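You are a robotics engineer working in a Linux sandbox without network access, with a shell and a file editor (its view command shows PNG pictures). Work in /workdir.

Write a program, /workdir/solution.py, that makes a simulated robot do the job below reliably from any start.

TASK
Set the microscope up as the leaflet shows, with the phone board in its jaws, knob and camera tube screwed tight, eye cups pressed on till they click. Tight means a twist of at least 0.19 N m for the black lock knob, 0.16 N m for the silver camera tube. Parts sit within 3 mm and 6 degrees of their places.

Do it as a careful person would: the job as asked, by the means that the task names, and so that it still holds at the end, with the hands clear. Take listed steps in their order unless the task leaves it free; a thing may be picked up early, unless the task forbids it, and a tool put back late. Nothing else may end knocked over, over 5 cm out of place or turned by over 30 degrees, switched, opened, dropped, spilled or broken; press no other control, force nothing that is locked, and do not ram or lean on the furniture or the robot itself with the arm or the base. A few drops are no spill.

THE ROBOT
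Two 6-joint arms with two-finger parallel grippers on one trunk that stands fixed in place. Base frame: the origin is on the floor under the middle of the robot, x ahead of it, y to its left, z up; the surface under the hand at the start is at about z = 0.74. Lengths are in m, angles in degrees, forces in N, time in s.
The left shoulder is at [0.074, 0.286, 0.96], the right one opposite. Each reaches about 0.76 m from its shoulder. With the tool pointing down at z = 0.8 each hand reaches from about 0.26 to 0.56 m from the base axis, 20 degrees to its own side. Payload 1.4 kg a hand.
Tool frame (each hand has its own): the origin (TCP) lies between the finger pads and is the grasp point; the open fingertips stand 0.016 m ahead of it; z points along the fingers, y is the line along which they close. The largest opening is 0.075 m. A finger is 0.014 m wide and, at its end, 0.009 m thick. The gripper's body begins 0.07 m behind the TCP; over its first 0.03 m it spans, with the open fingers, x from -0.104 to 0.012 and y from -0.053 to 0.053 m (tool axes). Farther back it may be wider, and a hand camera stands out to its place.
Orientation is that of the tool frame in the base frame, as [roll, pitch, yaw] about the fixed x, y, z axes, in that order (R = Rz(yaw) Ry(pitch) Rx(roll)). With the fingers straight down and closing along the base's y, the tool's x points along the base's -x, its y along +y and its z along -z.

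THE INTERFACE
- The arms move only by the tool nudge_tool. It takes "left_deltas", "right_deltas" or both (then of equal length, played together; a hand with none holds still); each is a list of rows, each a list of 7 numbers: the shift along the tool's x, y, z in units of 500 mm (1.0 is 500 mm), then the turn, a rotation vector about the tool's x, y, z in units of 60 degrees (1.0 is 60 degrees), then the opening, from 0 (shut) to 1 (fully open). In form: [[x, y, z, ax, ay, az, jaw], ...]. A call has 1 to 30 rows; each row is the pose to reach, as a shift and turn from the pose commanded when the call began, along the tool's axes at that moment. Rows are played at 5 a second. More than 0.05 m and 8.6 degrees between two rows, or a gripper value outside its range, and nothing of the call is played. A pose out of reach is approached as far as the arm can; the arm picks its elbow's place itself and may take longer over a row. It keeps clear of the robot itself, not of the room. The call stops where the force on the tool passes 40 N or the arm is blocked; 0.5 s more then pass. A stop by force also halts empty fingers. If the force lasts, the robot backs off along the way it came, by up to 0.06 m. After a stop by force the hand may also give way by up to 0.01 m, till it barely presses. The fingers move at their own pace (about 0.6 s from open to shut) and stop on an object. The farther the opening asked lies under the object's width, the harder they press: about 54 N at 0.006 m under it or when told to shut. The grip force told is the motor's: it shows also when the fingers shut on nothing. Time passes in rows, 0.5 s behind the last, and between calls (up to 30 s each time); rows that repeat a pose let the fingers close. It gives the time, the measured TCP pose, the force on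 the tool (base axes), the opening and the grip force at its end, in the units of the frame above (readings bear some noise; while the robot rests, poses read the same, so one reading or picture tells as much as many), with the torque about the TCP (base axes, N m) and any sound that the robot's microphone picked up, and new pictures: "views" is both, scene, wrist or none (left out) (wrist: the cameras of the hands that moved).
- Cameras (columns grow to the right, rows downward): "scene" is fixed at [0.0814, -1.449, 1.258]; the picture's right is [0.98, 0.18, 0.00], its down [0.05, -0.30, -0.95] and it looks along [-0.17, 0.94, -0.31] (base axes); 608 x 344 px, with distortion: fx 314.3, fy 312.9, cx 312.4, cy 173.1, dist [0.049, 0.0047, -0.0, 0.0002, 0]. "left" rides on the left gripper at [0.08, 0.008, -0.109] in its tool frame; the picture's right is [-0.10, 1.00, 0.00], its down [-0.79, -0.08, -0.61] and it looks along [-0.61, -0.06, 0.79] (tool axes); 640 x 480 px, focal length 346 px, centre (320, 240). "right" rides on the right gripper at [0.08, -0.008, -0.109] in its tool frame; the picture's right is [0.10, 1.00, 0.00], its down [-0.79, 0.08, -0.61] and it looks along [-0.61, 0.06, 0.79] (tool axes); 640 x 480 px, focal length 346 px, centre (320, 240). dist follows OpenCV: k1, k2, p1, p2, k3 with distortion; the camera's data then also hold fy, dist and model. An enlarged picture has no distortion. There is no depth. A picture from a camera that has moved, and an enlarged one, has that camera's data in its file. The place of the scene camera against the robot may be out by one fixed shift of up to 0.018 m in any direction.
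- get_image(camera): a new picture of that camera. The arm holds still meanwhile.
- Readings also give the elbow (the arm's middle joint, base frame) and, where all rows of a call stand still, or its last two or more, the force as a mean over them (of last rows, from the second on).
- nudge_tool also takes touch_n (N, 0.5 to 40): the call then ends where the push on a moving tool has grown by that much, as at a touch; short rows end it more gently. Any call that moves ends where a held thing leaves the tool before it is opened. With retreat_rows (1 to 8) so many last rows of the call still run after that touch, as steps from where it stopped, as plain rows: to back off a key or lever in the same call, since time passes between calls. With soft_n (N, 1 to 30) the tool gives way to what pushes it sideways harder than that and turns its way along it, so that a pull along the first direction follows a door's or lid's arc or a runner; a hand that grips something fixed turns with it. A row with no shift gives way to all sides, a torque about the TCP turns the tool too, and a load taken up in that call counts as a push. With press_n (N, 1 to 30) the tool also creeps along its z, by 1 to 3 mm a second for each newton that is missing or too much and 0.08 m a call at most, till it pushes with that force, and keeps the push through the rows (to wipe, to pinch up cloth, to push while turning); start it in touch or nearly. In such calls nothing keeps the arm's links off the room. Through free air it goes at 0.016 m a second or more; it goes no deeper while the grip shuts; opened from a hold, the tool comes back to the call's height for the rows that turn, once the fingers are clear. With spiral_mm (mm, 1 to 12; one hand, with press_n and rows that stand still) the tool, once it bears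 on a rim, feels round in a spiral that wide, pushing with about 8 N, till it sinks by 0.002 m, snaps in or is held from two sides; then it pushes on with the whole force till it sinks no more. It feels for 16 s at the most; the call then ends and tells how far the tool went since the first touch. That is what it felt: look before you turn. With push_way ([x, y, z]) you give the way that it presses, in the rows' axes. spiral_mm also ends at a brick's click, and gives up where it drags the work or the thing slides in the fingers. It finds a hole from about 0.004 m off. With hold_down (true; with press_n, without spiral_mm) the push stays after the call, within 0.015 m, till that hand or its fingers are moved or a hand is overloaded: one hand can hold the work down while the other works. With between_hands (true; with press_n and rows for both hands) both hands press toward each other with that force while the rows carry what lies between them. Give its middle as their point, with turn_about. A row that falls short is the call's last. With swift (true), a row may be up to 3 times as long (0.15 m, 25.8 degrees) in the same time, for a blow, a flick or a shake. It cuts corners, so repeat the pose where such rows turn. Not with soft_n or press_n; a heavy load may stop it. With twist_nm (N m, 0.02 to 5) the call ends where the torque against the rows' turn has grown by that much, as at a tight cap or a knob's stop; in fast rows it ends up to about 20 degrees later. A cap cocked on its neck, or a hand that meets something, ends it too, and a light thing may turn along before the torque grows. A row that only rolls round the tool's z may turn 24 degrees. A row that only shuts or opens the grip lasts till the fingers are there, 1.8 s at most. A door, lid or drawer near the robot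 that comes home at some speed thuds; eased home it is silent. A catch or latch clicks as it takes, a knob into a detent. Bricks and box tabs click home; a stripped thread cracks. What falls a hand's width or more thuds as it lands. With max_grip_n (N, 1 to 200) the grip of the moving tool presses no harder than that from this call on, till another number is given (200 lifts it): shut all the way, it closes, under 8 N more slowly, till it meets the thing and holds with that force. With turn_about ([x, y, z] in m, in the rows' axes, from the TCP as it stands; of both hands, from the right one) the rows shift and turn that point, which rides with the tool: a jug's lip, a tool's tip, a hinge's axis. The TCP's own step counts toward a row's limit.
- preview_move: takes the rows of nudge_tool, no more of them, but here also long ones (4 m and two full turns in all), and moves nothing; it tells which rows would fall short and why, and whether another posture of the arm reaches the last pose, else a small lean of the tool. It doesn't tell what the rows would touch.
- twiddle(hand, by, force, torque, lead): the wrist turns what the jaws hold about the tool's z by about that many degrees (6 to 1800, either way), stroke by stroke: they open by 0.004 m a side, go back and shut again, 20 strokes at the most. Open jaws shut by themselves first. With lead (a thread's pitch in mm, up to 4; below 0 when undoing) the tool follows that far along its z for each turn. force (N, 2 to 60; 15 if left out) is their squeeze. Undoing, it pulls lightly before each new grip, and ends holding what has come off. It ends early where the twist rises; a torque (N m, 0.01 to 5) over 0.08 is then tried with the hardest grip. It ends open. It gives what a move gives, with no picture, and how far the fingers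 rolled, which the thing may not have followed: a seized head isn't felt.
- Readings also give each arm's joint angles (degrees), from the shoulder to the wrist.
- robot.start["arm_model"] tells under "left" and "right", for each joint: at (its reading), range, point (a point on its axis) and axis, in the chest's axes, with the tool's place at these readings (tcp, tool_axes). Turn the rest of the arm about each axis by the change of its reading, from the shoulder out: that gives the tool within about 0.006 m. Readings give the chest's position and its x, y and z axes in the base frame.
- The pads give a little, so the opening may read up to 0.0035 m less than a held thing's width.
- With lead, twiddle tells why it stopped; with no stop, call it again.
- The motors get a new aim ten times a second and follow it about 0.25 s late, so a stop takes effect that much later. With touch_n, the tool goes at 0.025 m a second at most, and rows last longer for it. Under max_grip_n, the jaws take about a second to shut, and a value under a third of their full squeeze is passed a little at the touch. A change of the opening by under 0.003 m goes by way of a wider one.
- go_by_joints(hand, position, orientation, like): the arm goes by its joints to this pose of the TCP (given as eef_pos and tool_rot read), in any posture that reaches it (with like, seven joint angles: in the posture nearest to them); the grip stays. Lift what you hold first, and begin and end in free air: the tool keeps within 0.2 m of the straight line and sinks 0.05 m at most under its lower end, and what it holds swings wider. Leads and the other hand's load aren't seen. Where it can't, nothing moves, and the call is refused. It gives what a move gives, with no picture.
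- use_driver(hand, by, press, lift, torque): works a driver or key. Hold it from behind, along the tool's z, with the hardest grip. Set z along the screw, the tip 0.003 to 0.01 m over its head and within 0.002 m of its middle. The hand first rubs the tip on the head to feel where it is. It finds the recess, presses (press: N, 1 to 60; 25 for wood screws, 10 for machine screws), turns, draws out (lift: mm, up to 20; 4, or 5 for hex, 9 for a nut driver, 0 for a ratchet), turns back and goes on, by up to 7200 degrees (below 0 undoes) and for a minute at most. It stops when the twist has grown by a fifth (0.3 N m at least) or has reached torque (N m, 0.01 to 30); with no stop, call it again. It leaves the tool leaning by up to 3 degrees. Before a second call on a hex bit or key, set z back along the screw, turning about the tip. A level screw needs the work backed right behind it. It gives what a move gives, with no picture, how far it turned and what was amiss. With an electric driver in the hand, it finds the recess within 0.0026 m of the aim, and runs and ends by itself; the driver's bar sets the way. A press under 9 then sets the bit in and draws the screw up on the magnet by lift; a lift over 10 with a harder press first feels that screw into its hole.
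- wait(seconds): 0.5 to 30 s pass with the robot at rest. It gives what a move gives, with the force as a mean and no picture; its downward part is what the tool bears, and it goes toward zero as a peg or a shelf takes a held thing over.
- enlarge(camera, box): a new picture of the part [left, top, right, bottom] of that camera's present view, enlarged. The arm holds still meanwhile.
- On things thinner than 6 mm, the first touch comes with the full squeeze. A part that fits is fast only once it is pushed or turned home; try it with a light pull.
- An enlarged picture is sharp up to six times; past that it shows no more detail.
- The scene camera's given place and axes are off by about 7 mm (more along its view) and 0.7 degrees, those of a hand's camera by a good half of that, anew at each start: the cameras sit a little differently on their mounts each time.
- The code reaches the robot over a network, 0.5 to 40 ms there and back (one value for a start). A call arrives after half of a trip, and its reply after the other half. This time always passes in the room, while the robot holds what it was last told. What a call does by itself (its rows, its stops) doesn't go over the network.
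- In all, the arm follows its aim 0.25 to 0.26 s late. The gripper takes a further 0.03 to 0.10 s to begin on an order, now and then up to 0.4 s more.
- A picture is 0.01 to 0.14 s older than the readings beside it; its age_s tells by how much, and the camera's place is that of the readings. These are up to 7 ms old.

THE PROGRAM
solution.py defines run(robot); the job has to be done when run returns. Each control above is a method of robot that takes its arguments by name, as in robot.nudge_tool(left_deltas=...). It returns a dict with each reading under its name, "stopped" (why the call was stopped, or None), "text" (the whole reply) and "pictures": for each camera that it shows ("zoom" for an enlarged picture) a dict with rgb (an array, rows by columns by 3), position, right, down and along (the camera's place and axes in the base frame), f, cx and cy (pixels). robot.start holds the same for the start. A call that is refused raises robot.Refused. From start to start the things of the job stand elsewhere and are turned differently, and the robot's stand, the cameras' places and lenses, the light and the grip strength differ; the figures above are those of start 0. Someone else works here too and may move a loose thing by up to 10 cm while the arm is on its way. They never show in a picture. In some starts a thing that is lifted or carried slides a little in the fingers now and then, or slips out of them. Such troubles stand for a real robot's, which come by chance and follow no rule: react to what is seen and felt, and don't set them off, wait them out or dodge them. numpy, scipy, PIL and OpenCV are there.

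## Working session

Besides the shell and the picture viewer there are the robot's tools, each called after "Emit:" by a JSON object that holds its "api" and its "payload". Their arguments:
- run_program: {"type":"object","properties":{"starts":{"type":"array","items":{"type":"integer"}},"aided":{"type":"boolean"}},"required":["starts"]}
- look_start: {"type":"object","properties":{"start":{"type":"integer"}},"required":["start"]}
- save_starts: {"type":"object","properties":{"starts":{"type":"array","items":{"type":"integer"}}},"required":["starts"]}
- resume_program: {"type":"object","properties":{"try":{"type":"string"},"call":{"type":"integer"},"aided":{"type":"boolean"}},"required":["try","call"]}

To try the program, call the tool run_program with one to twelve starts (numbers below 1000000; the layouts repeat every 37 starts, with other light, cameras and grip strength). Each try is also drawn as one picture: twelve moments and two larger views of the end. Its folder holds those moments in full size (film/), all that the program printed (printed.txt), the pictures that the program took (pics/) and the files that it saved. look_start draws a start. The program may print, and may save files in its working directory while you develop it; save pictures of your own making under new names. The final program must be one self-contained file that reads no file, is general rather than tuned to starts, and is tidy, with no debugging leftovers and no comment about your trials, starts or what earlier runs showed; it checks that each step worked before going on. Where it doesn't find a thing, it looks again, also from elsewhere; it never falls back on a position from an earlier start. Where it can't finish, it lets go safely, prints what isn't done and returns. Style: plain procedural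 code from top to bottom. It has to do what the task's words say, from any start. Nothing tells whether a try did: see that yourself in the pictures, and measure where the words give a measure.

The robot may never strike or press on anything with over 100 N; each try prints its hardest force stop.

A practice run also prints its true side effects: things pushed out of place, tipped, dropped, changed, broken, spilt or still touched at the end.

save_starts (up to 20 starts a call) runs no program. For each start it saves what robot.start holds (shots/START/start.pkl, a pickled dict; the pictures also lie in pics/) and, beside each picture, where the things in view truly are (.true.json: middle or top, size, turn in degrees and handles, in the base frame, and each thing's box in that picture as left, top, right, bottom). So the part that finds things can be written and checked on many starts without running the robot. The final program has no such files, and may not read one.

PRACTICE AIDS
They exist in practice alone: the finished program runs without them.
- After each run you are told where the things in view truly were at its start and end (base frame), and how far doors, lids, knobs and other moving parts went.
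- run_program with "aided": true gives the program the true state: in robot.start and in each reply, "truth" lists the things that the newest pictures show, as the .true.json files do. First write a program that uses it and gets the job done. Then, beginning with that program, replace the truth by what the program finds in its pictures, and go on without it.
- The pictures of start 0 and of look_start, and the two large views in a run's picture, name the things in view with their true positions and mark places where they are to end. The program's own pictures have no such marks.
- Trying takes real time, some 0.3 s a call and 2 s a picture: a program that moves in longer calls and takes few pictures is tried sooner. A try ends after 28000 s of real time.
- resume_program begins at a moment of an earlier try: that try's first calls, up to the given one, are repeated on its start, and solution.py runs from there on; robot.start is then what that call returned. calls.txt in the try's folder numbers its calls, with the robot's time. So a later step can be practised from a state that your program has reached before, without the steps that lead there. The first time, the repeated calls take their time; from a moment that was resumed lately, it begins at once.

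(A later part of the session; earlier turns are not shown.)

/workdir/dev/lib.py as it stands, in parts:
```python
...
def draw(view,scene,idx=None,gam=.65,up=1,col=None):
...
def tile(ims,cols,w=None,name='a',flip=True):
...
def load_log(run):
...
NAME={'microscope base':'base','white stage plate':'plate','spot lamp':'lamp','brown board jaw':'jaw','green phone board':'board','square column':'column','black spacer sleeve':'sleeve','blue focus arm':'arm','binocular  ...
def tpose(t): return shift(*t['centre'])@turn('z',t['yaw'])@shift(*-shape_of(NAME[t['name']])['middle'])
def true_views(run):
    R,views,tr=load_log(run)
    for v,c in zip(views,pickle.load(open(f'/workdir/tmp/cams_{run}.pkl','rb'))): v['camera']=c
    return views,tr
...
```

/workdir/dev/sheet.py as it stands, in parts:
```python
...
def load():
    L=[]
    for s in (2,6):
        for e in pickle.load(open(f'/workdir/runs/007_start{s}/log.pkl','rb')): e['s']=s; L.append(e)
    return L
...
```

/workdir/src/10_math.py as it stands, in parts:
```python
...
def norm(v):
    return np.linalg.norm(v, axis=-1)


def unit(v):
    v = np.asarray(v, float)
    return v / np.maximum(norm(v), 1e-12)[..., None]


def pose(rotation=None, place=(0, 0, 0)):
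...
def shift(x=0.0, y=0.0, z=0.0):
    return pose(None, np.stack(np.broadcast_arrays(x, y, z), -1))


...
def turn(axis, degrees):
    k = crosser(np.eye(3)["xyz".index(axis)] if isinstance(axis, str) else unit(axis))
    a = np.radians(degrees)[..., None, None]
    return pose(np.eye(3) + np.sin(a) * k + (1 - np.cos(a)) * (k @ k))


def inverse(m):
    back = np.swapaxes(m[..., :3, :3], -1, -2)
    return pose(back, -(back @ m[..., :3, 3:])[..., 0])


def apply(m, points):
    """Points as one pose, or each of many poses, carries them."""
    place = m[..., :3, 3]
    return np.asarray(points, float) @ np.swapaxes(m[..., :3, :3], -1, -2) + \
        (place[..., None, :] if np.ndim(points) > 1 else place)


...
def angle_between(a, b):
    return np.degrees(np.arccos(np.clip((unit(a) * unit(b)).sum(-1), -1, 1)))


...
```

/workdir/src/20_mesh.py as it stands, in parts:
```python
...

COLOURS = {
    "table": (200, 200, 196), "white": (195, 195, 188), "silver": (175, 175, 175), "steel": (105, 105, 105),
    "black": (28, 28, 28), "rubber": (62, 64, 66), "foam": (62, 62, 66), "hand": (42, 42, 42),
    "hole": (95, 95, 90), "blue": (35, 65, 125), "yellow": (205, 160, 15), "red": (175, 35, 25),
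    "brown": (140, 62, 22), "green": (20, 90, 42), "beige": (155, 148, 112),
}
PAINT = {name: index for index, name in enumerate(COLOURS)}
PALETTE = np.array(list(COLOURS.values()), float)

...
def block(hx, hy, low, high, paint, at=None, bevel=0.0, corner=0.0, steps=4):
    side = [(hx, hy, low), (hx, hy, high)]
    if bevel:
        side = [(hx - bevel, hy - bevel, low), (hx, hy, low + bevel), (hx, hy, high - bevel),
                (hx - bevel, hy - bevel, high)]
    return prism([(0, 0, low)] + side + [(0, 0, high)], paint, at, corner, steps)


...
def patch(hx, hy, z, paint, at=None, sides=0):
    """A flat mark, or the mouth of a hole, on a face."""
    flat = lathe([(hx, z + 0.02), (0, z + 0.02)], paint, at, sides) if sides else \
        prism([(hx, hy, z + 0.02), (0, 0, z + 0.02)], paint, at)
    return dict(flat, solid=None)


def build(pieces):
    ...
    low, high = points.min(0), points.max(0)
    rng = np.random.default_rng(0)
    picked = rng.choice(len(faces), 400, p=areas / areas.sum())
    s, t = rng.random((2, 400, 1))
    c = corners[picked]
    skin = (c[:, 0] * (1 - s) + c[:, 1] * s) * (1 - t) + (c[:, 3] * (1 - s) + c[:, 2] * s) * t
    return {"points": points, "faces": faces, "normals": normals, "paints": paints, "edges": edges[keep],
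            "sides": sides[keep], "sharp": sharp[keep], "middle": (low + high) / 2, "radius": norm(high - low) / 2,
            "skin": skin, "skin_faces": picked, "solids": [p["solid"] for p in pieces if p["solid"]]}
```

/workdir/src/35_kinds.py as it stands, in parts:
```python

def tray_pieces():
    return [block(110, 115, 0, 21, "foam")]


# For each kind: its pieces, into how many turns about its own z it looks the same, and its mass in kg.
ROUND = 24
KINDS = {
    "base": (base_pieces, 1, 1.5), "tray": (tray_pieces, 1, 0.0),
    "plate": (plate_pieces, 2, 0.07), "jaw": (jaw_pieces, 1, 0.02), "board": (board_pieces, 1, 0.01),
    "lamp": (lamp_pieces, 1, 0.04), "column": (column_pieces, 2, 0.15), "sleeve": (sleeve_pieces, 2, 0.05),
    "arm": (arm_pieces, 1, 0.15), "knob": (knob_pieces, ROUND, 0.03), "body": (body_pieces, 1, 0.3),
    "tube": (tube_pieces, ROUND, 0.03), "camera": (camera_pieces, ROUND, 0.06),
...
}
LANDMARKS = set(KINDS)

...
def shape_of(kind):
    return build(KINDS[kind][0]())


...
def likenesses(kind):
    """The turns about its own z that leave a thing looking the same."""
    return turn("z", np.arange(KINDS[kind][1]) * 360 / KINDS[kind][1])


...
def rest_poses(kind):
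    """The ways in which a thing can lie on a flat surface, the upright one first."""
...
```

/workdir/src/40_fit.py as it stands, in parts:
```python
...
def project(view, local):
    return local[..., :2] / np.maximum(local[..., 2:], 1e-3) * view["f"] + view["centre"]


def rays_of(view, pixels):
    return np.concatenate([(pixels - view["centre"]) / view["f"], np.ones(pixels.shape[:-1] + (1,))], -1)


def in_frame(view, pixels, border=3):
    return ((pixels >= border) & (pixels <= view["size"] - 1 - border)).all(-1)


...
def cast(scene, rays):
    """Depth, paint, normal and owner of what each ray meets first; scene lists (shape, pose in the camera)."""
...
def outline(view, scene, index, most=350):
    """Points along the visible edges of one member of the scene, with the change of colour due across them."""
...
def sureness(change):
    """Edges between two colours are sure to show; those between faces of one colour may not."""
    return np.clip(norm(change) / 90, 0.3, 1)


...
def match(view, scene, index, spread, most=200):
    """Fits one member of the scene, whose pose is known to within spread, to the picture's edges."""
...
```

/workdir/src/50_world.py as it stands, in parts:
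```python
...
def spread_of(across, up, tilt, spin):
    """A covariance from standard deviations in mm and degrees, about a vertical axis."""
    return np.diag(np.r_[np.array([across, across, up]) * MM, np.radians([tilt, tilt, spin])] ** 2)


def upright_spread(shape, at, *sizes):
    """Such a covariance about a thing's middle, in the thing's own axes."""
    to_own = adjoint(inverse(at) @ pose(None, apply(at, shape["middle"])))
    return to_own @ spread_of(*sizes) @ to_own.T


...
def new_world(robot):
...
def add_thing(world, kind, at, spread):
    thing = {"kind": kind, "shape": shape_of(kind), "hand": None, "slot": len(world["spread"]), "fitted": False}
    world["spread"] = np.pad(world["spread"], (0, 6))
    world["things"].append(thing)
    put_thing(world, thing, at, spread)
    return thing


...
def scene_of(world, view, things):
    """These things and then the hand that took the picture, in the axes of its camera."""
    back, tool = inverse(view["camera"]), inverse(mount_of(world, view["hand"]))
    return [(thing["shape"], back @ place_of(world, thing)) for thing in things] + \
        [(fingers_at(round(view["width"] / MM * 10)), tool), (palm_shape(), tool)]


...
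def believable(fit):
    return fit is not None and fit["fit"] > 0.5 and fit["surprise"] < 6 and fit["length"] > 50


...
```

View /workdir/tmp/a.png

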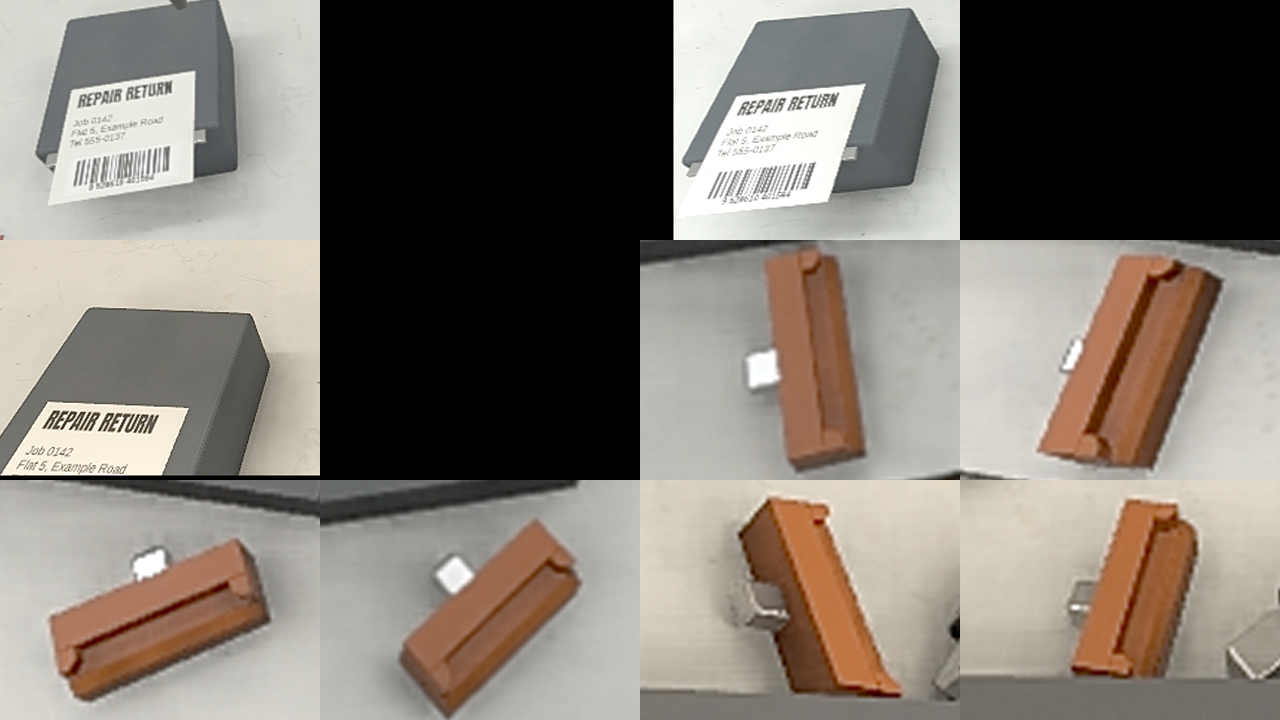

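```bash
cd /workdir; python - <<'E'
s=open('/workdir/src/35_kinds.py').read()
a=s.index('def tray_pieces'); b=s.index('# For each kind')
s=s[:a]+'''# The tray's holes: the kinds that can stand in each, its place, its half sizes and how high such a thing's foot is.
TRAY_HOLES = [(("column",), (0, 85), (15.4, 12.4), 5)] + [(("lamp",), (x, 85), (6.4, 6.4), 5) for x in (-80, 80)] + \\
    [(("eyepiece", "camera"), (x, 0), (11.9, 0), 5) for x in (-80, 0, 80)] + \\
    [(("jaw",), (x, -80), (4.3, 4.3), 11.5) for x in (-45, 45)]


def tray_pieces():
    return [block(110, 115, 0, 21, "foam")] + \\
        [patch(*half, 21, "black", mm(*at), sides=0 if half[1] else 16) for _, at, half, _ in TRAY_HOLES]


def leaflet_pieces():
    sheet = turn("x", 60) @ mm(z=-4)
    return [block(210, 148.5, 0, 4, "white", sheet @ mm(0, 148.5)), patch(32, 35, 4, "print", sheet @ mm(137.5, 47))] + \\
        [patch(31, 0, 4, "print", sheet @ mm(*at) @ np.diag([1, 0.55, 1, 1]), sides=4) for at in ((2, 30), (-159, 215))]


def carton_pieces():
    return [block(150, 90, 0, 170, "card"), patch(125, 55, 90, "white", mm(8, 0, 85) @ turn("x", 90))]


def dispenser_pieces():
    return [block(55, 65, 0, 70, "slate", bevel=2, corner=5, steps=2), block(42, 30, 70, 71, "white", mm(0, -60))]


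'''+s[b:]
s=s.replace('''"tray": (tray_pieces, 1, 0.0),
''','''"tray": (tray_pieces, 1, 0), "leaflet": (leaflet_pieces, 1, 0),
    "carton": (carton_pieces, 1, 0), "dispenser": (dispenser_pieces, 1, 0),
''').replace('LANDMARKS = set(KINDS)','LANDMARKS = set(KINDS) - {"leaflet", "carton", "dispenser"}')
open('/workdir/src/35_kinds.py','w').write(s)
s=open('/workdir/src/20_mesh.py').read()
s=s.replace('''"beige": (155, 148, 112),
''','''"beige": (155, 148, 112),
    "print": (60, 72, 110), "card": (160, 122, 75), "slate": (58, 66, 72),
''')
open('/workdir/src/20_mesh.py','w').write(s)
E
cat > src/60_search.py <<'E'


# ----------------------------------------------------------------------------------------------
# Finding things: poses on a grid are rated by colours and edges, and the best ones are fitted
# ----------------------------------------------------------------------------------------------

def maps_of(view):
    """At half size: how much each pixel looks like each paint, and how near it is to an edge of each direction."""
    if "paints" not in view:
        rgb = cv2.pyrDown(view["rgb"]).astype(np.float32)
        least = rgb.min(-1)
        low, high = np.percentile(least, (80, 96))
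        rgb = rgb * (PALETTE[PAINT["table"]] / np.median(rgb[(least >= low) & (least <= high)], 0)) + 8
        paints = []
        for name, colour in zip(COLOURS, PALETTE + 8):
            tint = colour / colour.mean() - 1
            off_tint = norm(rgb / rgb.mean(-1, keepdims=True) - 1 - tint) / (0.13 + 0.3 * norm(tint))
            light = np.log(rgb.mean(-1) / colour.mean())
            darkest = {"black": -3, "silver": -1.1, "white": -0.35, "table": -0.25}.get(name, -0.65)
            paints.append(np.exp(-off_tint ** 2 / 2 - (light - np.clip(light, darkest, 0.4)) ** 2 / 0.06))
        right, down = (cv2.Sobel(view["tones"], -1, *order, scale=1 / 8) for order in ((1, 0), (0, 1)))
        xx, yy, xy = (right * right).sum(-1), (down * down).sum(-1), (right * down).sum(-1)
        strength = [(xx + yy) / (xx + yy + 5) * np.maximum(np.cos(np.arctan2(2 * xy, xx - yy) - k * np.pi / 4), 0)
                    for k in range(8)]
        view["paints"] = (np.array(paints) * 255).astype(np.uint8)
        view["edges"] = {size: np.array([cv2.blur(cv2.dilate((s * 255).astype(np.uint8), np.ones((size, size), np.uint8)),
                                                  (3, 3))[::2, ::2] for s in strength]) for size in (5, 11)}
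    return view


def depth_map(world, view, things):
    """At an eighth of the size: how far off the known things and the hand are."""
    pixels = np.stack(np.meshgrid(*(np.arange(4.0, n, 8) for n in view["size"])), -1)
    depth = cast(scene_of(world, view, things), rays_of(view, pixels).reshape(-1, 3))[0].reshape(pixels.shape[:2])
    return np.minimum(depth, 9).astype(np.float32)


@functools.cache
def template(kind, round_about, down):
    """Edge points with their directions, and points on faces with their paints, as seen from one side."""
    shape = shape_of(kind)
    view = {"f": 500.0, "centre": np.array([319.5, 319.5]), "size": np.array([640, 640])}
    at = shift(z=max(0.35, 3 * shape["radius"])) @ turn("y", 180 - 15 * down) @ turn("z", -20 * round_about) @ \
        shift(*-shape["middle"])
    line, rng = outline(view, [(shape, at)], 0, 120), np.random.default_rng(0)
    weights = np.cumsum(sureness(line["change"]) + 0.3 * line["border"])
    picked = np.searchsorted(weights, (np.arange(48) * 0.618034 % 1) * weights[-1])
    ends = shape["points"][shape["edges"][line["edges"][picked]]]
    rays = rays_of(view, np.stack(np.meshgrid(*np.linspace(line["pixels"].min(0), line["pixels"].max(0), 50).T), -1))
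    depth, paint = cast([(shape, at)], rays.reshape(-1, 3))[:2]
    grid = paint.reshape(50, 50).astype(np.uint8)
    inner = (cv2.erode(grid, None) == cv2.dilate(grid, None)).ravel()
    weights = np.isfinite(depth) * (inner + 0.01)
    weights /= np.maximum(np.bincount(paint, weights)[paint], 2) ** 0.75
    spots = rng.choice(len(paint), 24, p=weights / weights.sum())
    faces = apply(inverse(at), rays.reshape(-1, 3)[spots] * depth[spots, None])
    return np.float32([*line["points"][picked], *faces]), np.float32(unit(ends[:, 1] - ends[:, 0])), paint[spots]


def rate(view, kind, poses, fine):
    """For many poses of a thing: the shares of its edges and of its colours that are there, and the share in sight."""
    local = (inverse(view["camera"]) @ poses).astype(np.float32)
    way = -(apply(local, shape_of(kind)["middle"])[:, None] @ local[:, :3, :3])[:, 0]
    sides = np.round(np.degrees(np.arctan2(way[:, 1], way[:, 0])) / 20) % 18 * 13 + np.round(angle_between(way, UP) / 15)
    sides, which = np.unique(sides.astype(int), return_inverse=True)
    points, tangents, paints = (np.array(v) for v in zip(*(template(kind, *divmod(int(s), 13)) for s in sides)))
    n = 48 if fine else 16
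    points = apply(local, points[:, np.r_[:n, 48:48 + n // 2]][which])
    tangents = tangents[:, :n][which] @ np.swapaxes(local[:, :3, :3], 1, 2)
    pixels = project(view, points)
    x, y = np.moveaxis(np.clip(pixels, 0, view["size"] - 1).astype(int) // 2, -1, 0)
    seen = in_frame(view, pixels) & (view["depth"][y // 4, x // 4] > points[..., 2] - 0.015)
    flat = tangents[..., :2] * points[:, :n, 2:] - points[:, :n, :2] * tangents[..., 2:]
    normal = np.round(np.arctan2(flat[..., 0], -flat[..., 1]) / np.pi * 8).astype(int) % 8
    edges = maps_of(view)["edges"][5 if fine else 11][normal, y[:, :n], x[:, :n]] * seen[:, :n]
    colours = view["paints"][paints[which, :n // 2], y[:, n:], x[:, n:]] * seen[:, n:]
    return edges.sum(1) / 255 / (seen[:, :n].sum(1) + 1), colours.sum(1) / 255 / (seen[:, n:].sum(1) + 0.3), seen.mean(1)


def view_worth(views, places, radius):
    """How good each picture is for a thing of this radius at each of these places."""
    worth = []
    for view in views:
        local = apply(inverse(view["camera"]), places)[:, None] + \
            0.7 * radius * np.array([[0, 0, 0], [1, 0, 0], [-1, 0, 0], [0, 1, 0], [0, -1, 0]])
        pixels = project(view, local)
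        x, y = np.moveaxis(np.clip(pixels, 0, view["size"] - 1).astype(int) // 8, -1, 0)
        seen = in_frame(view, pixels) & (view["depth"][y, x] > local[..., 2] - radius - 0.03)
        worth.append(seen.mean(1) ** 3 / np.maximum(norm(local[:, 0]), 0.2 + radius) ** 2)
    return np.array(worth)


def rate_all(views, kind, poses, fine, count):
    """The ratings of many poses, each from the pictures that show its place best."""
    shape = shape_of(kind)
    places, which = np.unique(np.round(apply(poses, shape["middle"]) / 0.02).astype(int) @ [1, 1000, 1000000],
                              return_index=True, return_inverse=True)[1:]
    worth = view_worth(views, apply(poses[places], shape["middle"]), shape["radius"])
    worth *= worth >= np.sort(worth, 0)[-min(count, len(views))]
    total, weight = np.zeros(len(poses)), np.zeros(len(poses))
    for view, good in zip(views, worth):
        chosen = np.flatnonzero(good[which] > 0.3)
        for some in np.array_split(chosen, len(chosen) // 20000 + 1) if len(chosen) else ():
            edges, colours, seen = rate(view, kind, poses[some], fine)
            total[some] += edges * colours * seen ** 2
            weight[some] += seen ** 2
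    return total / (weight + 0.1)


def floor_at(world, places):
    """The height of the table, or of the tray or the base on it, under these places."""
    floor = np.full(len(places), TABLE)
    for thing in world["things"]:
        if thing["kind"] in ("tray", "base"):
            _, _, half, _, high = thing["shape"]["solids"][0]
            floor[(np.abs(apply(inverse(thing["at"]), places)[:, :2]) < half).all(1)] = TABLE + high
    return floor


def likely_places(views, kind, region, step):
    """The places on a grid near which some picture shows the thing's main colour beside an edge."""
    shape = shape_of(kind)
    places = np.stack(np.meshgrid(*(np.arange(low, high, step) for low, high in region), [TABLE + 0.015]), -1).reshape(-1, 3)
    main = np.bincount(shape["paints"][shape["skin_faces"]]).argmax()
    worth = view_worth(views, places, 0.01)
    worth *= worth >= np.sort(worth, 0)[-min(2, len(views))]
    likely = np.zeros(len(places), bool)
    size = np.ones((int(shape["radius"] * 500) + 5,) * 2, np.uint8)
    for view, good in zip(views, worth > 0):
        if good.any():
            near = np.minimum(cv2.dilate(maps_of(view)["paints"][main], None), view["edges"][5].max(0))
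            x, y = np.clip(project(view, apply(inverse(view["camera"]), places[good])), 0, view["size"] - 1).astype(int).T // 2
            likely[good] |= cv2.dilate(cv2.blur(near, (3, 3)), size)[y, x] > 130
    return places[likely]


def distinct(kind, poses, scores, count, apart):
    """The best poses that differ from each other by so many metres at some corner."""
    shape = shape_of(kind)
    marks = shape["middle"] + np.vstack([np.zeros(3), np.eye(3) * shape["radius"] * 0.6])
    order = np.argsort(-scores)[:4000]
    alike = likenesses(kind)
    marks = marks[[0, 3]] if len(alike) > 2 else marks
    spots, kept = apply(poses[order], marks), []
    while len(order) and len(kept) < count:
        kept.append(order[0])
        others = (norm(spots[:, None] - apply(poses[order[0]] @ alike[:2], marks)).max(2) > apart).all(1)
        order, spots = order[others], spots[others]
    return poses[kept], scores[kept]


def candidates(world, views, kind, region, rests, count, spread=3):
    """The poses in a region at which a thing of this kind most seems to lie."""
    shape = shape_of(kind)
    step = 0.004 + 0.05 * shape["radius"]
    places = likely_places(views, kind, region, step)
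    places[:, 2] = floor_at(world, places) if shape["radius"] < 0.1 else TABLE
    found, ratings = [np.zeros((0, 4, 4))], [np.zeros(0)]
    for rest in rests if len(places) else ():
        alike = KINDS[kind][1] if abs(rest[2, 2]) > 0.999 else 1
        gap = min(np.degrees(1.6 * step / shape["radius"]), 24)
        spins = turn("z", np.arange(0, 360 / alike, gap if alike <= 2 else 360))
        poses = (shift(*places.T)[:, None] @ (spins @ rest)).reshape(-1, 4, 4)
        poses = distinct(kind, poses, rate_all(views, kind, poses, False, min(spread, 2)), 40, 2 * step)[0]
        nudges = np.stack(np.meshgrid(*[np.linspace(-0.9, 0.9, 5)] * 2, np.linspace(-0.8, 0.8, 5 if alike <= 2 else 1)), -1).reshape(-1, 3)
        pivots = pose(None, apply(poses, shape["middle"]))[:, None]
        poses = (pivots @ shift(*nudges.T[:2] * step) @ turn("z", nudges[:, 2] * gap) @ inverse(pivots) @ poses[:, None]).reshape(-1, 4, 4)
        found.append(poses)
    for tray in (t for t in world["things"] if t["kind"] == "tray"):
        found += [tray["at"] @ mm(*at, foot) @ turn("z", np.arange(4) * 90.0) for kinds, at, _, foot in TRAY_HOLES if kind in kinds]
    poses = np.concatenate(found)
    if not len(poses):
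        return []
    poses, ratings = distinct(kind, poses, rate_all(views, kind, poses, True, spread), count, 0.25 * shape["radius"] + 0.003)
    return poses[ratings > max(0.2, 0.6 * ratings[0])]


def judge(world, views, kind, at, others, sizes=(3, 2, 3, 6), count=3):
    """Fits a supposed thing to its best pictures; gives a score of up to 1 and the fitted pose."""
    shape = shape_of(kind)
    worth = view_worth(views, apply(at, shape["middle"])[None], shape["radius"])[:, 0]
    total, weight, best = 0.0, 0.12, (0.0, at)
    for k in np.argsort(-worth)[:count]:
        view = views[k]
        back = inverse(view["camera"])
        fit = worth[k] > 0.3 and match(view, [(shape, back @ at)] + scene_of(world, view, others), 0,
                                       upright_spread(shape, at, *sizes), 80)
        if fit:
            fitted = view["camera"] @ fit["at"]
            _, colours, seen = rate(view, kind, fitted[None], True)
            score = fit["fit"] * colours[0] * np.exp(-max(fit["surprise"] - 2.5, 0) / 4)
            total, weight = total + score * seen[0] ** 2, weight + seen[0] ** 2
            best = max(best, (score * seen[0], fitted), key=lambda pair: pair[0])
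    return total / weight, best[1]


def solid_distance(shape, points):
    """How far points, given in a thing's axes, lie outside its plain solids."""
    least = np.full(points.shape[:-1], np.inf)
    for at, form, half, low, high in shape["solids"]:
        p = apply(inverse(at), points)
        out = np.abs(p[..., :2]) - half if form == "square" else norm(p[..., :2])[..., None] - half[0]
        out = np.concatenate([out, np.abs(p[..., 2:] - (low + high) / 2) - (high - low) / 2], -1)
        least = np.minimum(least, norm(np.maximum(out, 0)) + np.minimum(out.max(-1), 0))
    return least


def overlap(shape, at, thing):
    """The share of either of two things' surfaces that lies in the other."""
    between = inverse(thing["at"]) @ at
    return max((solid_distance(thing["shape"], apply(between, shape["skin"])) < 0.001).mean(),
               (solid_distance(shape, apply(inverse(between), thing["shape"]["skin"])) < 0.001).mean())
E
cat > tmp/t.py <<'E'
import sys; sys.path.insert(0,'/workdir/dev')
from lib import *
run=sys.argv[1]
R,views,tr=load_log(run); w=new_world(R); w['left'],w['right']=pickle.load(open(f'tmp/cal_{run}.pkl','rb'))
views=true_views(run)[0]
t0=time.time()
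for v in views: maps_of(v)
print('maps',time.time()-t0)
reg=((.12,.78),(-.68,.6))
for group in (('base','tray','leaflet','carton','dispenser'),('body','arm'),('plate','board','column','sleeve','camera','knob','tube','eyepiece','cup','jaw','lamp')):
  t0=time.time()
  for v in views: v['depth']=depth_map(w,v,w['things'])
  print('depth',round(time.time()-t0,1)); others=list(w['things'])
  for k in group:
    t0=time.time(); rests=rest_poses(k) if k in('jaw','lamp') else [mm(z=12*(k=='board'))@shift(*-shape_of(k)['middle'][:2])]
    c=candidates(w,views,k,reg if k not in('leaflet','carton','dispenser') else ((.3,.95),(-.5,.8)),rests,8 if len(rests)>1 else 4); t1=time.time()
    J=sorted([judge(w,views,k,a,others) for a in c],key=lambda x:-x[0])
    T=[t['centre'] for t in tr if NAME.get(t['name'])==k] or [[0,0,0]]
    print(k,round(t1-t0,1),round(time.time()-t1,1),' | '.join(f"{s:.2f} e{1e3*norm(np.array(T)-apply(a,shape_of(k)['middle'])).min():.0f} t{angle_between(a[:3,2],UP):.0f}" for s,a in J))
    if J and len(group)<6: add_thing(w,k,J[0][1],spread_of(1,1,1,1))
tile([draw(v,scene_of(w,v,w['things'])) for v in (views[4],[v for v in views if v['hand']=='left'][1])],2)
E
python tmp/t.py 012_start2
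```

```text
maps 10.466643571853638
depth 0.1
base 7.6 0.4 0.52 e1 t0
tray 11.8 1.5 0.79 e854 t0 | 0.67 e854 t0 | 0.40 e854 t3 | 0.38 e854 t2
leaflet 7.0 0.7 0.21 e1231 t2 | 0.19 e1249 t1 | 0.18 e1243 t1 | 0.16 e1222 t1
carton 8.0 1.1 0.44 e1208 t0 | 0.43 e1208 t0 | 0.35 e1227 t0 | 0.13 e1216 t1
dispenser 13.2 0.6 0.38 e1082 t3 | 0.14 e1069 t1 | 0.10 e1273 t2 | 0.06 e1182 t1
depth 0.2
body 8.4 0.3 0.41 e4 t0
arm 7.2 0.3 0.52 e2 t0
depth 0.3
plate 9.5 1.1 0.81 e1 t1 | 0.31 e576 t3 | 0.27 e594 t0 | 0.26 e612 t2
board 1.7 0.1 0.41 e2 t1
column 8.1 1.1 0.61 e2 t0 | 0.45 e1 t0 | 0.41 e3 t0 | 0.41 e5 t2
sleeve 6.9 1.0 0.64 e5 t1 | 0.53 e6 t1 | 0.40 e2 t0 | 0.34 e3 t2
camera 1.7 0.2 0.57 e4 t1
knob 2.8 1.4 0.68 e2 t3 | 0.43 e160 t2 | 0.18 e186 t1
tube 2.8 0.9 0.71 e1 t1 | 0.48 e2 t1 | 0.39 e552 t5 | 0.36 e202 t3
eyepiece 3.4 0.7 0.57 e2 t1 | 0.52 e3 t2
cup 2.9 0.7 0.67 e1 t1 | 0.67 e3 t1 | 0.26 e564 t1
jaw 26.4 2.1 0.53 e1 t0 | 0.50 e1 t0 | 0.44 e3 t41 | 0.43 e3 t39 | 0.42 e4 t90 | 0.36 e3 t25 | 0.35 e3 t24 | 0.32 e9 t95
lamp 42.9 2.0 0.58 e1 t89 | 0.53 e2 t92 | 0.45 e20 t90 | 0.34 e5 t71 | 0.31 e16 t94 | 0.31 e23 t91 | 0.22 e8 t92 | 0.21 e11 t89
```

```bash
cd /workdir; cat > tmp/t2.py <<'E'
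import sys; sys.path.insert(0,'/workdir/dev')
from lib import *
import cProfile,pstats
S={}
for run in ('012_start2','012_start0','012_start5','012_start14'):
    R,views,tr=load_log(run); w=new_world(R); w['left'],w['right']=pickle.load(open(f'tmp/cal_{run}.pkl','rb'))
    views=true_views(run)[0]
    for t in tr:
        if t['name'] in NAME and t['tilt']==0: add_thing(w,NAME[t['name']],tpose(t),spread_of(1,1,1,1))
    for v in views[::2]:
        rgb=cv2.pyrDown(v['rgb']).astype(np.float32); least=rgb.min(-1); low,high=np.percentile(least,(80,96)); rgb=rgb*(PALETTE[0]/np.median(rgb[(least>=low)&(least<=high)],0))
        px=np.stack(np.meshgrid(np.arange(320)*2.,np.arange(100)*2.),-1)
        d,p,n,o=cast(scene_of(w,v,w['things']),rays_of(v,px).reshape(-1,3)); g=(p+20*(o+1)).reshape(100,320).astype(np.float32); ok=(cv2.erode(g,None)==cv2.dilate(g,None)).ravel()&(o>=0)&(o<len(w['things']))
        for oo,pp in set(zip(o[ok],p[ok])): S.setdefault((w['things'][oo]['kind'],list(COLOURS)[pp]),[]).append(rgb[:100].reshape(-1,3)[ok&(o==oo)&(p==pp)])
for k in sorted(S,key=lambda k:k[::-1]):
    c=np.concatenate(S[k])+8; m=c.mean(1); t=c/m[:,None]-1; P=np.array(COLOURS[k[1]])+8.
    print(k,len(c),(np.median(c,0)-8).round(),'light',np.log(np.percentile(m,(5,50,95))/P.mean()).round(1),'tint off',np.percentile(norm(t-(P/P.mean()-1)),(50,90)).round(2))
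for v in views: v['depth']=depth_map(w,v,[]); 
cProfile.run("[maps_of(v) for v in views];candidates(w,views,'lamp',((.12,.78),(-.68,.6)),rest_poses('lamp')[:1],5)",'tmp/p'); pstats.Stats('tmp/p').sort_stats('tottime').print_stats(10)
E
python tmp/t2.py | cut -c1-150
```

```text
('board', 'beige') 753 [133. 131. 104.] light [-0.2 -0.1  0.1] tint off [0.05 0.05]
('arm', 'black') 497 [27. 28. 27.] light [-0.3 -0.   0.3] tint off [0.02 0.05]
('base', 'black') 4298 [20. 21. 24.] light [-1.2 -0.2  0.4] tint off [0.07 0.25]
('board', 'black') 146 [33. 33. 33.] light [0.1 0.1 0.2] tint off [0.02 0.05]
('body', 'black') 1279 [30. 32. 31.] light [-0.3  0.1  0.7] tint off [0.04 0.23]
('camera', 'black') 506 [42. 41. 41.] light [0.3 0.3 0.5] tint off [0.02 0.06]
('eyepiece', 'black') 2364 [32. 33. 35.] light [-0.4  0.1  0.5] tint off [0.03 0.13]
('knob', 'black') 2008 [37. 37. 37.] light [-0.2  0.2  0.4] tint off [0.02 0.04]
('sleeve', 'black') 3793 [25. 25. 25.] light [-1.  -0.1  0.4] tint off [0.02 0.05]
('tray', 'black') 1344 [28. 29. 30.] light [-0.8  0.   0.4] tint off [0.03 0.05]
('arm', 'blue') 4650 [32. 50. 83.] light [-1.  -0.3 -0. ] tint off [0.18 0.33]
('base', 'blue') 182588 [ 55.  76. 121.] light [-0.5  0.1  0.3] tint off [0.27 0.39]
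('body', 'blue') 32 [37. 50. 74.] light [-0.4 -0.3 -0.2] tint off [0.34 0.56]
('jaw', 'brown') 2343 [131.  66.  37.] light [-0.4  0.   0.6] tint off [0.22 0.47]
('tray', 'foam') 45692 [72. 73. 76.] light [-0.1  0.1  0.3] tint off [0.02 0.03]
('board', 'green') 455 [38. 74. 46.] light [-0.1  0.   0.3] tint off [0.42 0.63]
('plate', 'hole') 43 [71. 71. 69.] light [-0.7 -0.3 -0.1] tint off [0.02 0.03]
('camera', 'red') 1726 [129.  42.  38.] light [-0.6 -0.1  0.2] tint off [0.36 0.63]
('cup', 'rubber') 770 [50. 52. 53.] light [-0.7 -0.2  0.3] tint off [0.01 0.03]
('body', 'silver') 30 [150. 150. 142.] light [-0.5 -0.2  0.1] tint off [0.05 0.08]
('camera', 'silver') 9 [114. 113. 110.] light [-0.6 -0.4 -0.3] tint off [0.03 0.03]
('column', 'silver') 4815 [142. 144. 141.] light [-1.  -0.2  0.2] tint off [0.01 0.04]
('eyepiece', 'silver') 342 [130. 131. 129.] light [-0.5 -0.3 -0.1] tint off [0.01 0.02]
('tube', 'silver') 752 [128. 128. 126.] light [-1.1 -0.3  0.2] tint off [0.01 0.03]
('body', 'steel') 807 [94. 91. 84.] light [-0.4 -0.2  0.1] tint off [0.05 0.44]
('column', 'steel') 52 [132. 132. 133.] light [-0.2  0.2  0.7] tint off [0.02 0.03]
('plate', 'white') 5928 [194. 193. 186.] light [-0.2 -0.   0.1] tint off [0.01 0.01]
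('body', 'yellow') 7098 [164. 127.  14.] light [-0.4 -0.2  0. ] tint off [0.09 0.28]
Mon Dec 21 08:51:45 2026    tmp/p

         136012 function calls (136004 primitive calls) in 21.207 seconds

   Ordered by: internal time
   List reduced from 276 to 10 due to restriction <10>

   ncalls  tottime  percall  cumtime  percall filename:lineno(function)
       60    5.459    0.091   11.778    0.196 /workdir/src/60_search.py:60(rate)
     6667    4.326    0.001    4.326    0.001 {method 'reduce' of 'numpy.ufunc' objects}
       92    3.509    0.038    8.147    0.089 /workdir/src/60_search.py:7(maps_of)
      409    1.492    0.004    1.492    0.004 /workdir/src/40_fit.py:20(project)
      915    1.204    0.001    1.380    0.002 /workdir/src/10_math.py:64(apply)
      190    0.441    0.002    0.861    0.005 /workdir/src/40_fit.py:38(cast)
      298    0.435    0.001    1.121    0.004 /workdir/src/40_fit.py:28(in_frame)
     1732    0.411    0.000    0.411    0.000 {method 'astype' of 'numpy.ndarray' objects}
```

```bash
cd /workdir; python - <<'E'
s=open('/workdir/src/10_math.py').read()
s=s.replace('    return np.linalg.norm(v, axis=-1)','    return np.sqrt(np.einsum("...i,...i", v, v))')
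open('/workdir/src/10_math.py','w').write(s)
s=open('/workdir/src/20_mesh.py').read()
a=s.index('COLOURS = {'); b=s.index('PAINT = ')
s=s[:a]+'''COLOURS = {
    "table": (200, 200, 196), "white": (195, 195, 188), "silver": (155, 155, 153), "steel": (110, 110, 107),
    "black": (30, 30, 31), "rubber": (52, 54, 55), "foam": (72, 73, 76), "hand": (42, 42, 42),
    "hole": (85, 85, 82), "blue": (45, 68, 113), "yellow": (168, 130, 14), "red": (135, 42, 38),
    "brown": (131, 66, 37), "green": (38, 76, 46), "beige": (138, 135, 105), "print": (60, 68, 98),
    "card": (140, 112, 75), "slate": (62, 68, 73),
}
'''+s[b:]
open('/workdir/src/20_mesh.py','w').write(s)
s=open('/workdir/src/40_fit.py').read()
s=s.replace('''    return ((pixels >= border) & (pixels <= view["size"] - 1 - border)).all(-1)''','''    (x, y), (width, height) = np.moveaxis(pixels, -1, 0), view["size"] - 1
    return np.minimum(np.minimum(x, width - x), np.minimum(y, height - y)) >= border''')
open('/workdir/src/40_fit.py','w').write(s)
s=open('/workdir/src/60_search.py').read()
a=s.index('def maps_of'); b=s.index('@functools.cache\ndef template')
s=s[:a]+'''def add_maps(view):
    """At half size: how much each pixel looks like each paint, and how near it is to an edge of each direction."""
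    rgb = cv2.pyrDown(view["rgb"]).astype(np.float32)
    least = np.minimum.reduce(cv2.split(rgb))
    low, high = np.percentile(least, (80, 96))
    rgb = rgb * np.float32(PALETTE[PAINT["table"]] / np.median(rgb[(least >= low) & (least <= high)], 0)) + 8
    mean = rgb @ np.full(3, 1 / 3, np.float32)
    tints, paints = rgb / mean[..., None] - 1, []
    for name, colour in zip(COLOURS, np.float32(PALETTE + 8)):
        tint, light = colour / colour.mean() - 1, np.log(mean / colour.mean())
        depth = np.clip(tints @ tint / (tint @ tint + 1e-6), 0.6, 1.7)
        off_tint = norm(tints - depth[..., None] * tint) / ((0.16 if name == "black" else 0.08) + 0.16 * norm(tint))
        darkest = {"black": -3, "silver": -1.1, "blue": -1, "white": -0.3, "table": -0.25, "foam": -0.3}.get(name, -0.7)
        paints.append(np.exp(-off_tint ** 2 / 2 - (light - np.clip(light, darkest, 0.5)) ** 2 / 0.06))
    right, down = (cv2.Sobel(view["tones"], -1, *order, scale=1 / 8) for order in ((1, 0), (0, 1)))
    xx, yy, xy = (np.einsum("...i,...i", *pair) for pair in ((right, right), (down, down), (right, down)))
    level, slant = (xx - yy) / (xx + yy + 5), 2 * xy / (xx + yy + 5)
    edges = [np.uint8(np.maximum(cv2.addWeighted(level, np.cos(a), slant, np.sin(a), 0), 0) * 255) for a in np.arange(8) * np.pi / 4]
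    view["paints"] = np.uint8(np.array(paints) * 255)
    view["edges"] = {size: np.array([cv2.blur(cv2.dilate(e, np.ones((size, size), np.uint8)), (3, 3))[::2, ::2] for e in edges])
                     for size in (5, 11)}


def add_known(world, view, things):
    """At half size: how far off the known things and the hand are, and where they account for the colour seen."""
    if "paints" not in view:
        add_maps(view)
    pixels = np.stack(np.meshgrid(*(np.arange(3.0, n, 8) for n in view["size"])), -1)
    depth, paint, _, owner = (v.reshape(*pixels.shape[:2], -1).repeat(4, 0).repeat(4, 1)[..., 0]
                              for v in cast(scene_of(world, view, things), rays_of(view, pixels).reshape(-1, 3)))
    view["depth"] = np.pad(np.float32(np.minimum(depth, 9))[1:-1, 1:-1], 1)
    view["known"] = np.isin(owner, [k for k, t in enumerate(things) if t["kind"] in ("leaflet", "carton")]) | (owner >= len(things))
    for p in np.unique(paint[owner >= 0]):
        view["known"] |= (cv2.dilate(np.uint8((paint == p) & (owner >= 0)), None, iterations=3) > 0) & (view["paints"][p] > 100)


def half_pixels(view, x, y, z):
    """Where points in the camera's axes fall in the half-size maps, as one number each."""
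    (cx, cy), (width, height) = view["centre"].tolist(), (view["size"] // 2).tolist()
    scale = view["f"] / 2 / np.maximum(z, 0.01)
    return np.int32(np.clip(y * scale + (cy + 1) / 2, 0, height - 1)) * width + np.int32(np.clip(x * scale + (cx + 1) / 2, 0, width - 1))


'''+s[b:]
s=s.replace('''    return np.float32([*line["points"][picked], *faces]), np.float32(unit(ends[:, 1] - ends[:, 0])), paint[spots]''','''    return np.float32(faces.T), paint[spots], np.float32(line["points"][picked].T), np.float32(unit(ends[:, 1] - ends[:, 0]).T)''')
a=s.index('def rate('); b=s.index('def rate_all')
s=s[:a]+'''def rate(view, kind, poses, fine):
    """For many poses of a thing: the shares of its edges and of its colours that are there, and the share in sight."""
    local = np.float32(inverse(view["camera"]) @ poses)
    spin, place, n = local[:, :3, :3], local[:, :3, 3:], 48 if fine else 16
    way = -np.einsum("ni,nij->nj", apply(local, shape_of(kind)["middle"]), spin)
    sides = np.round(np.degrees(np.arctan2(way[:, 1], way[:, 0])) / 20) % 18 * 13 + np.round(np.degrees(np.arccos(unit(way)[:, 2])) / 15)
    sides, which = np.unique(sides.astype(int), return_inverse=True)
    faces, paints, points, tangents = (np.array(v) for v in zip(*(template(kind, *divmod(int(s), 13)) for s in sides)))
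    x, y, z = np.moveaxis(spin @ faces[which, :, :n // 2] + place, 1, 0)
    spots = half_pixels(view, x, y, z)
    seen = np.float32(view["depth"].take(spots) > z - 0.015)
    colours = np.einsum("ij,ij->i", view["paints"].take(paints[which, :n // 2] * view["depth"].size + spots), seen)
    shown = seen @ np.ones(n // 2, np.float32)
    colours, edges = colours / 255 / (shown + 0.2), np.zeros(len(poses))
    some = np.flatnonzero(colours > 0.45)
    x, y, z = np.moveaxis(spin[some] @ points[which[some], :, :n] + place[some], 1, 0)
    dx, dy, dz = np.moveaxis(spin[some] @ tangents[which[some], :, :n], 1, 0)
    spots = half_pixels(view, x, y, z)
    seen = np.float32(view["depth"].take(spots) > z - 0.015)
    normal = np.int32(np.arctan2(dx * z - x * dz, y * dz - dy * z) * (8 / np.pi) + 8.5) % 8
    met = view["edges"][5 if fine else 11].take(normal * view["depth"].size + spots)
    edges[some] = np.einsum("ij,ij->i", met, seen) / 255 / (seen @ np.ones(n, np.float32) + 1)
    return edges, colours, shown / (n // 2)


def view_worth(views, places, radius):
    """How good each picture is for a thing of this radius at each of these places."""
    worth = []
    for view in views:
        local = apply(inverse(view["camera"]), places)
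        x, y, z = local.T[:, None] + 0.7 * radius * np.array([[0, 1, -1, 0, 0], [0, 0, 0, 1, -1], [0] * 5])[..., None]
        seen = view["depth"].take(half_pixels(view, x, y, z)) > np.maximum(z - radius - 0.03, 0.01)
        worth.append(seen.mean(0) ** 3 / np.maximum(norm(local), 0.2 + radius) ** 2)
    return np.array(worth)


'''+s[b:]
a=s.index('    size = np.ones((int(shape'); b=s.index('def distinct')
s=s[:a]+'''    size = np.ones((min(int(shape["radius"] * 700), 90) + 3,) * 2, np.uint8)
    for view, good in zip(views, worth > 0):
        if good.any():
            near = np.minimum(cv2.dilate(view["paints"][main] * ~view["known"], None), view["edges"][5].max(0))
            spots = half_pixels(view, *apply(inverse(view["camera"]), places[good]).T)
            likely[good] |= cv2.dilate(cv2.blur(near, (3, 3)), size).take(spots) > 130
    return places[likely]


'''+s[b:]
s=s.replace('step = 0.004 + 0.05 * shape["radius"]','step = 0.004 + 0.07 * shape["radius"]').replace('len(chosen) // 20000','len(chosen) // 5000')
s=s.replace('''            score = fit["fit"] * colours[0] *''','''            score = fit["fit"] * colours[0] *''')
open('/workdir/src/60_search.py','w').write(s)
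s=open('/workdir/tmp/t.py').read()
s=s.replace('maps_of(v)','add_maps(v)').replace("v['depth']=depth_map(w,v,w['things'])","add_known(w,v,w['things'])")
open('/workdir/tmp/t.py','w').write(s)
E
python tmp/t.py 012_start2
```

```text
maps 3.4186251163482666
depth 0.2
base 3.0 0.8 0.69 e1 t0 | 0.26 e2 t1
tray 2.7 1.3 0.82 e854 t0 | 0.68 e854 t0 | 0.40 e855 t2 | 0.36 e855 t3
leaflet 2.0 0.7 0.24 e1184 t3 | 0.21 e1231 t1 | 0.21 e1169 t2 | 0.17 e1229 t4
carton 2.1 0.9 0.52 e1208 t0 | 0.44 e1227 t0 | 0.42 e1208 t0 | 0.25 e1284 t5
dispenser 3.0 0.8 0.36 e1083 t4 | 0.14 e1175 t4 | 0.13 e1070 t2 | 0.12 e1076 t5
depth 0.4
body 6.1 0.6 0.44 e5 t0 | 0.13 e18 t1
arm 3.4 0.4 0.60 e2 t0
depth 0.5
plate 4.1 0.9 0.80 e1 t1 | 0.29 e575 t3 | 0.26 e603 t4
board 1.1 0.3 0.52 e1 t1 | 0.26 e3 t2
column 3.2 1.1 0.60 e1 t0 | 0.39 e6 t1 | 0.38 e1 t0 | 0.36 e2 t2
sleeve 2.1 0.9 0.66 e5 t1 | 0.32 e4 t1 | 0.28 e2 t2 | 0.28 e1 t2
camera 1.1 0.2 0.70 e3 t1
knob 1.4 0.6 0.72 e4 t1 | 0.39 e775 t1 | 0.17 e186 t1 | 0.00 e797 t0
tube 1.8 0.9 0.70 e0 t1 | 0.63 e3 t1 | 0.39 e550 t2 | 0.37 e543 t6
eyepiece 2.5 0.6 0.58 e1 t1 | 0.52 e3 t2
cup 1.5 0.8 0.67 e1 t1 | 0.66 e1 t1 | 0.26 e567 t3
jaw 10.4 2.2 0.64 e1 t0 | 0.53 e4 t92 | 0.53 e3 t41 | 0.51 e9 t85 | 0.50 e4 t39 | 0.45 e3 t25 | 0.42 e8 t95 | 0.33 e4 t22
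lamp 11.5 2.4 0.58 e1 t90 | 0.55 e2 t90 | 0.46 e20 t89 | 0.39 e17 t94 | 0.36 e4 t72 | 0.31 e6 t68 | 0.29 e23 t92 | 0.29 e27 t72
```

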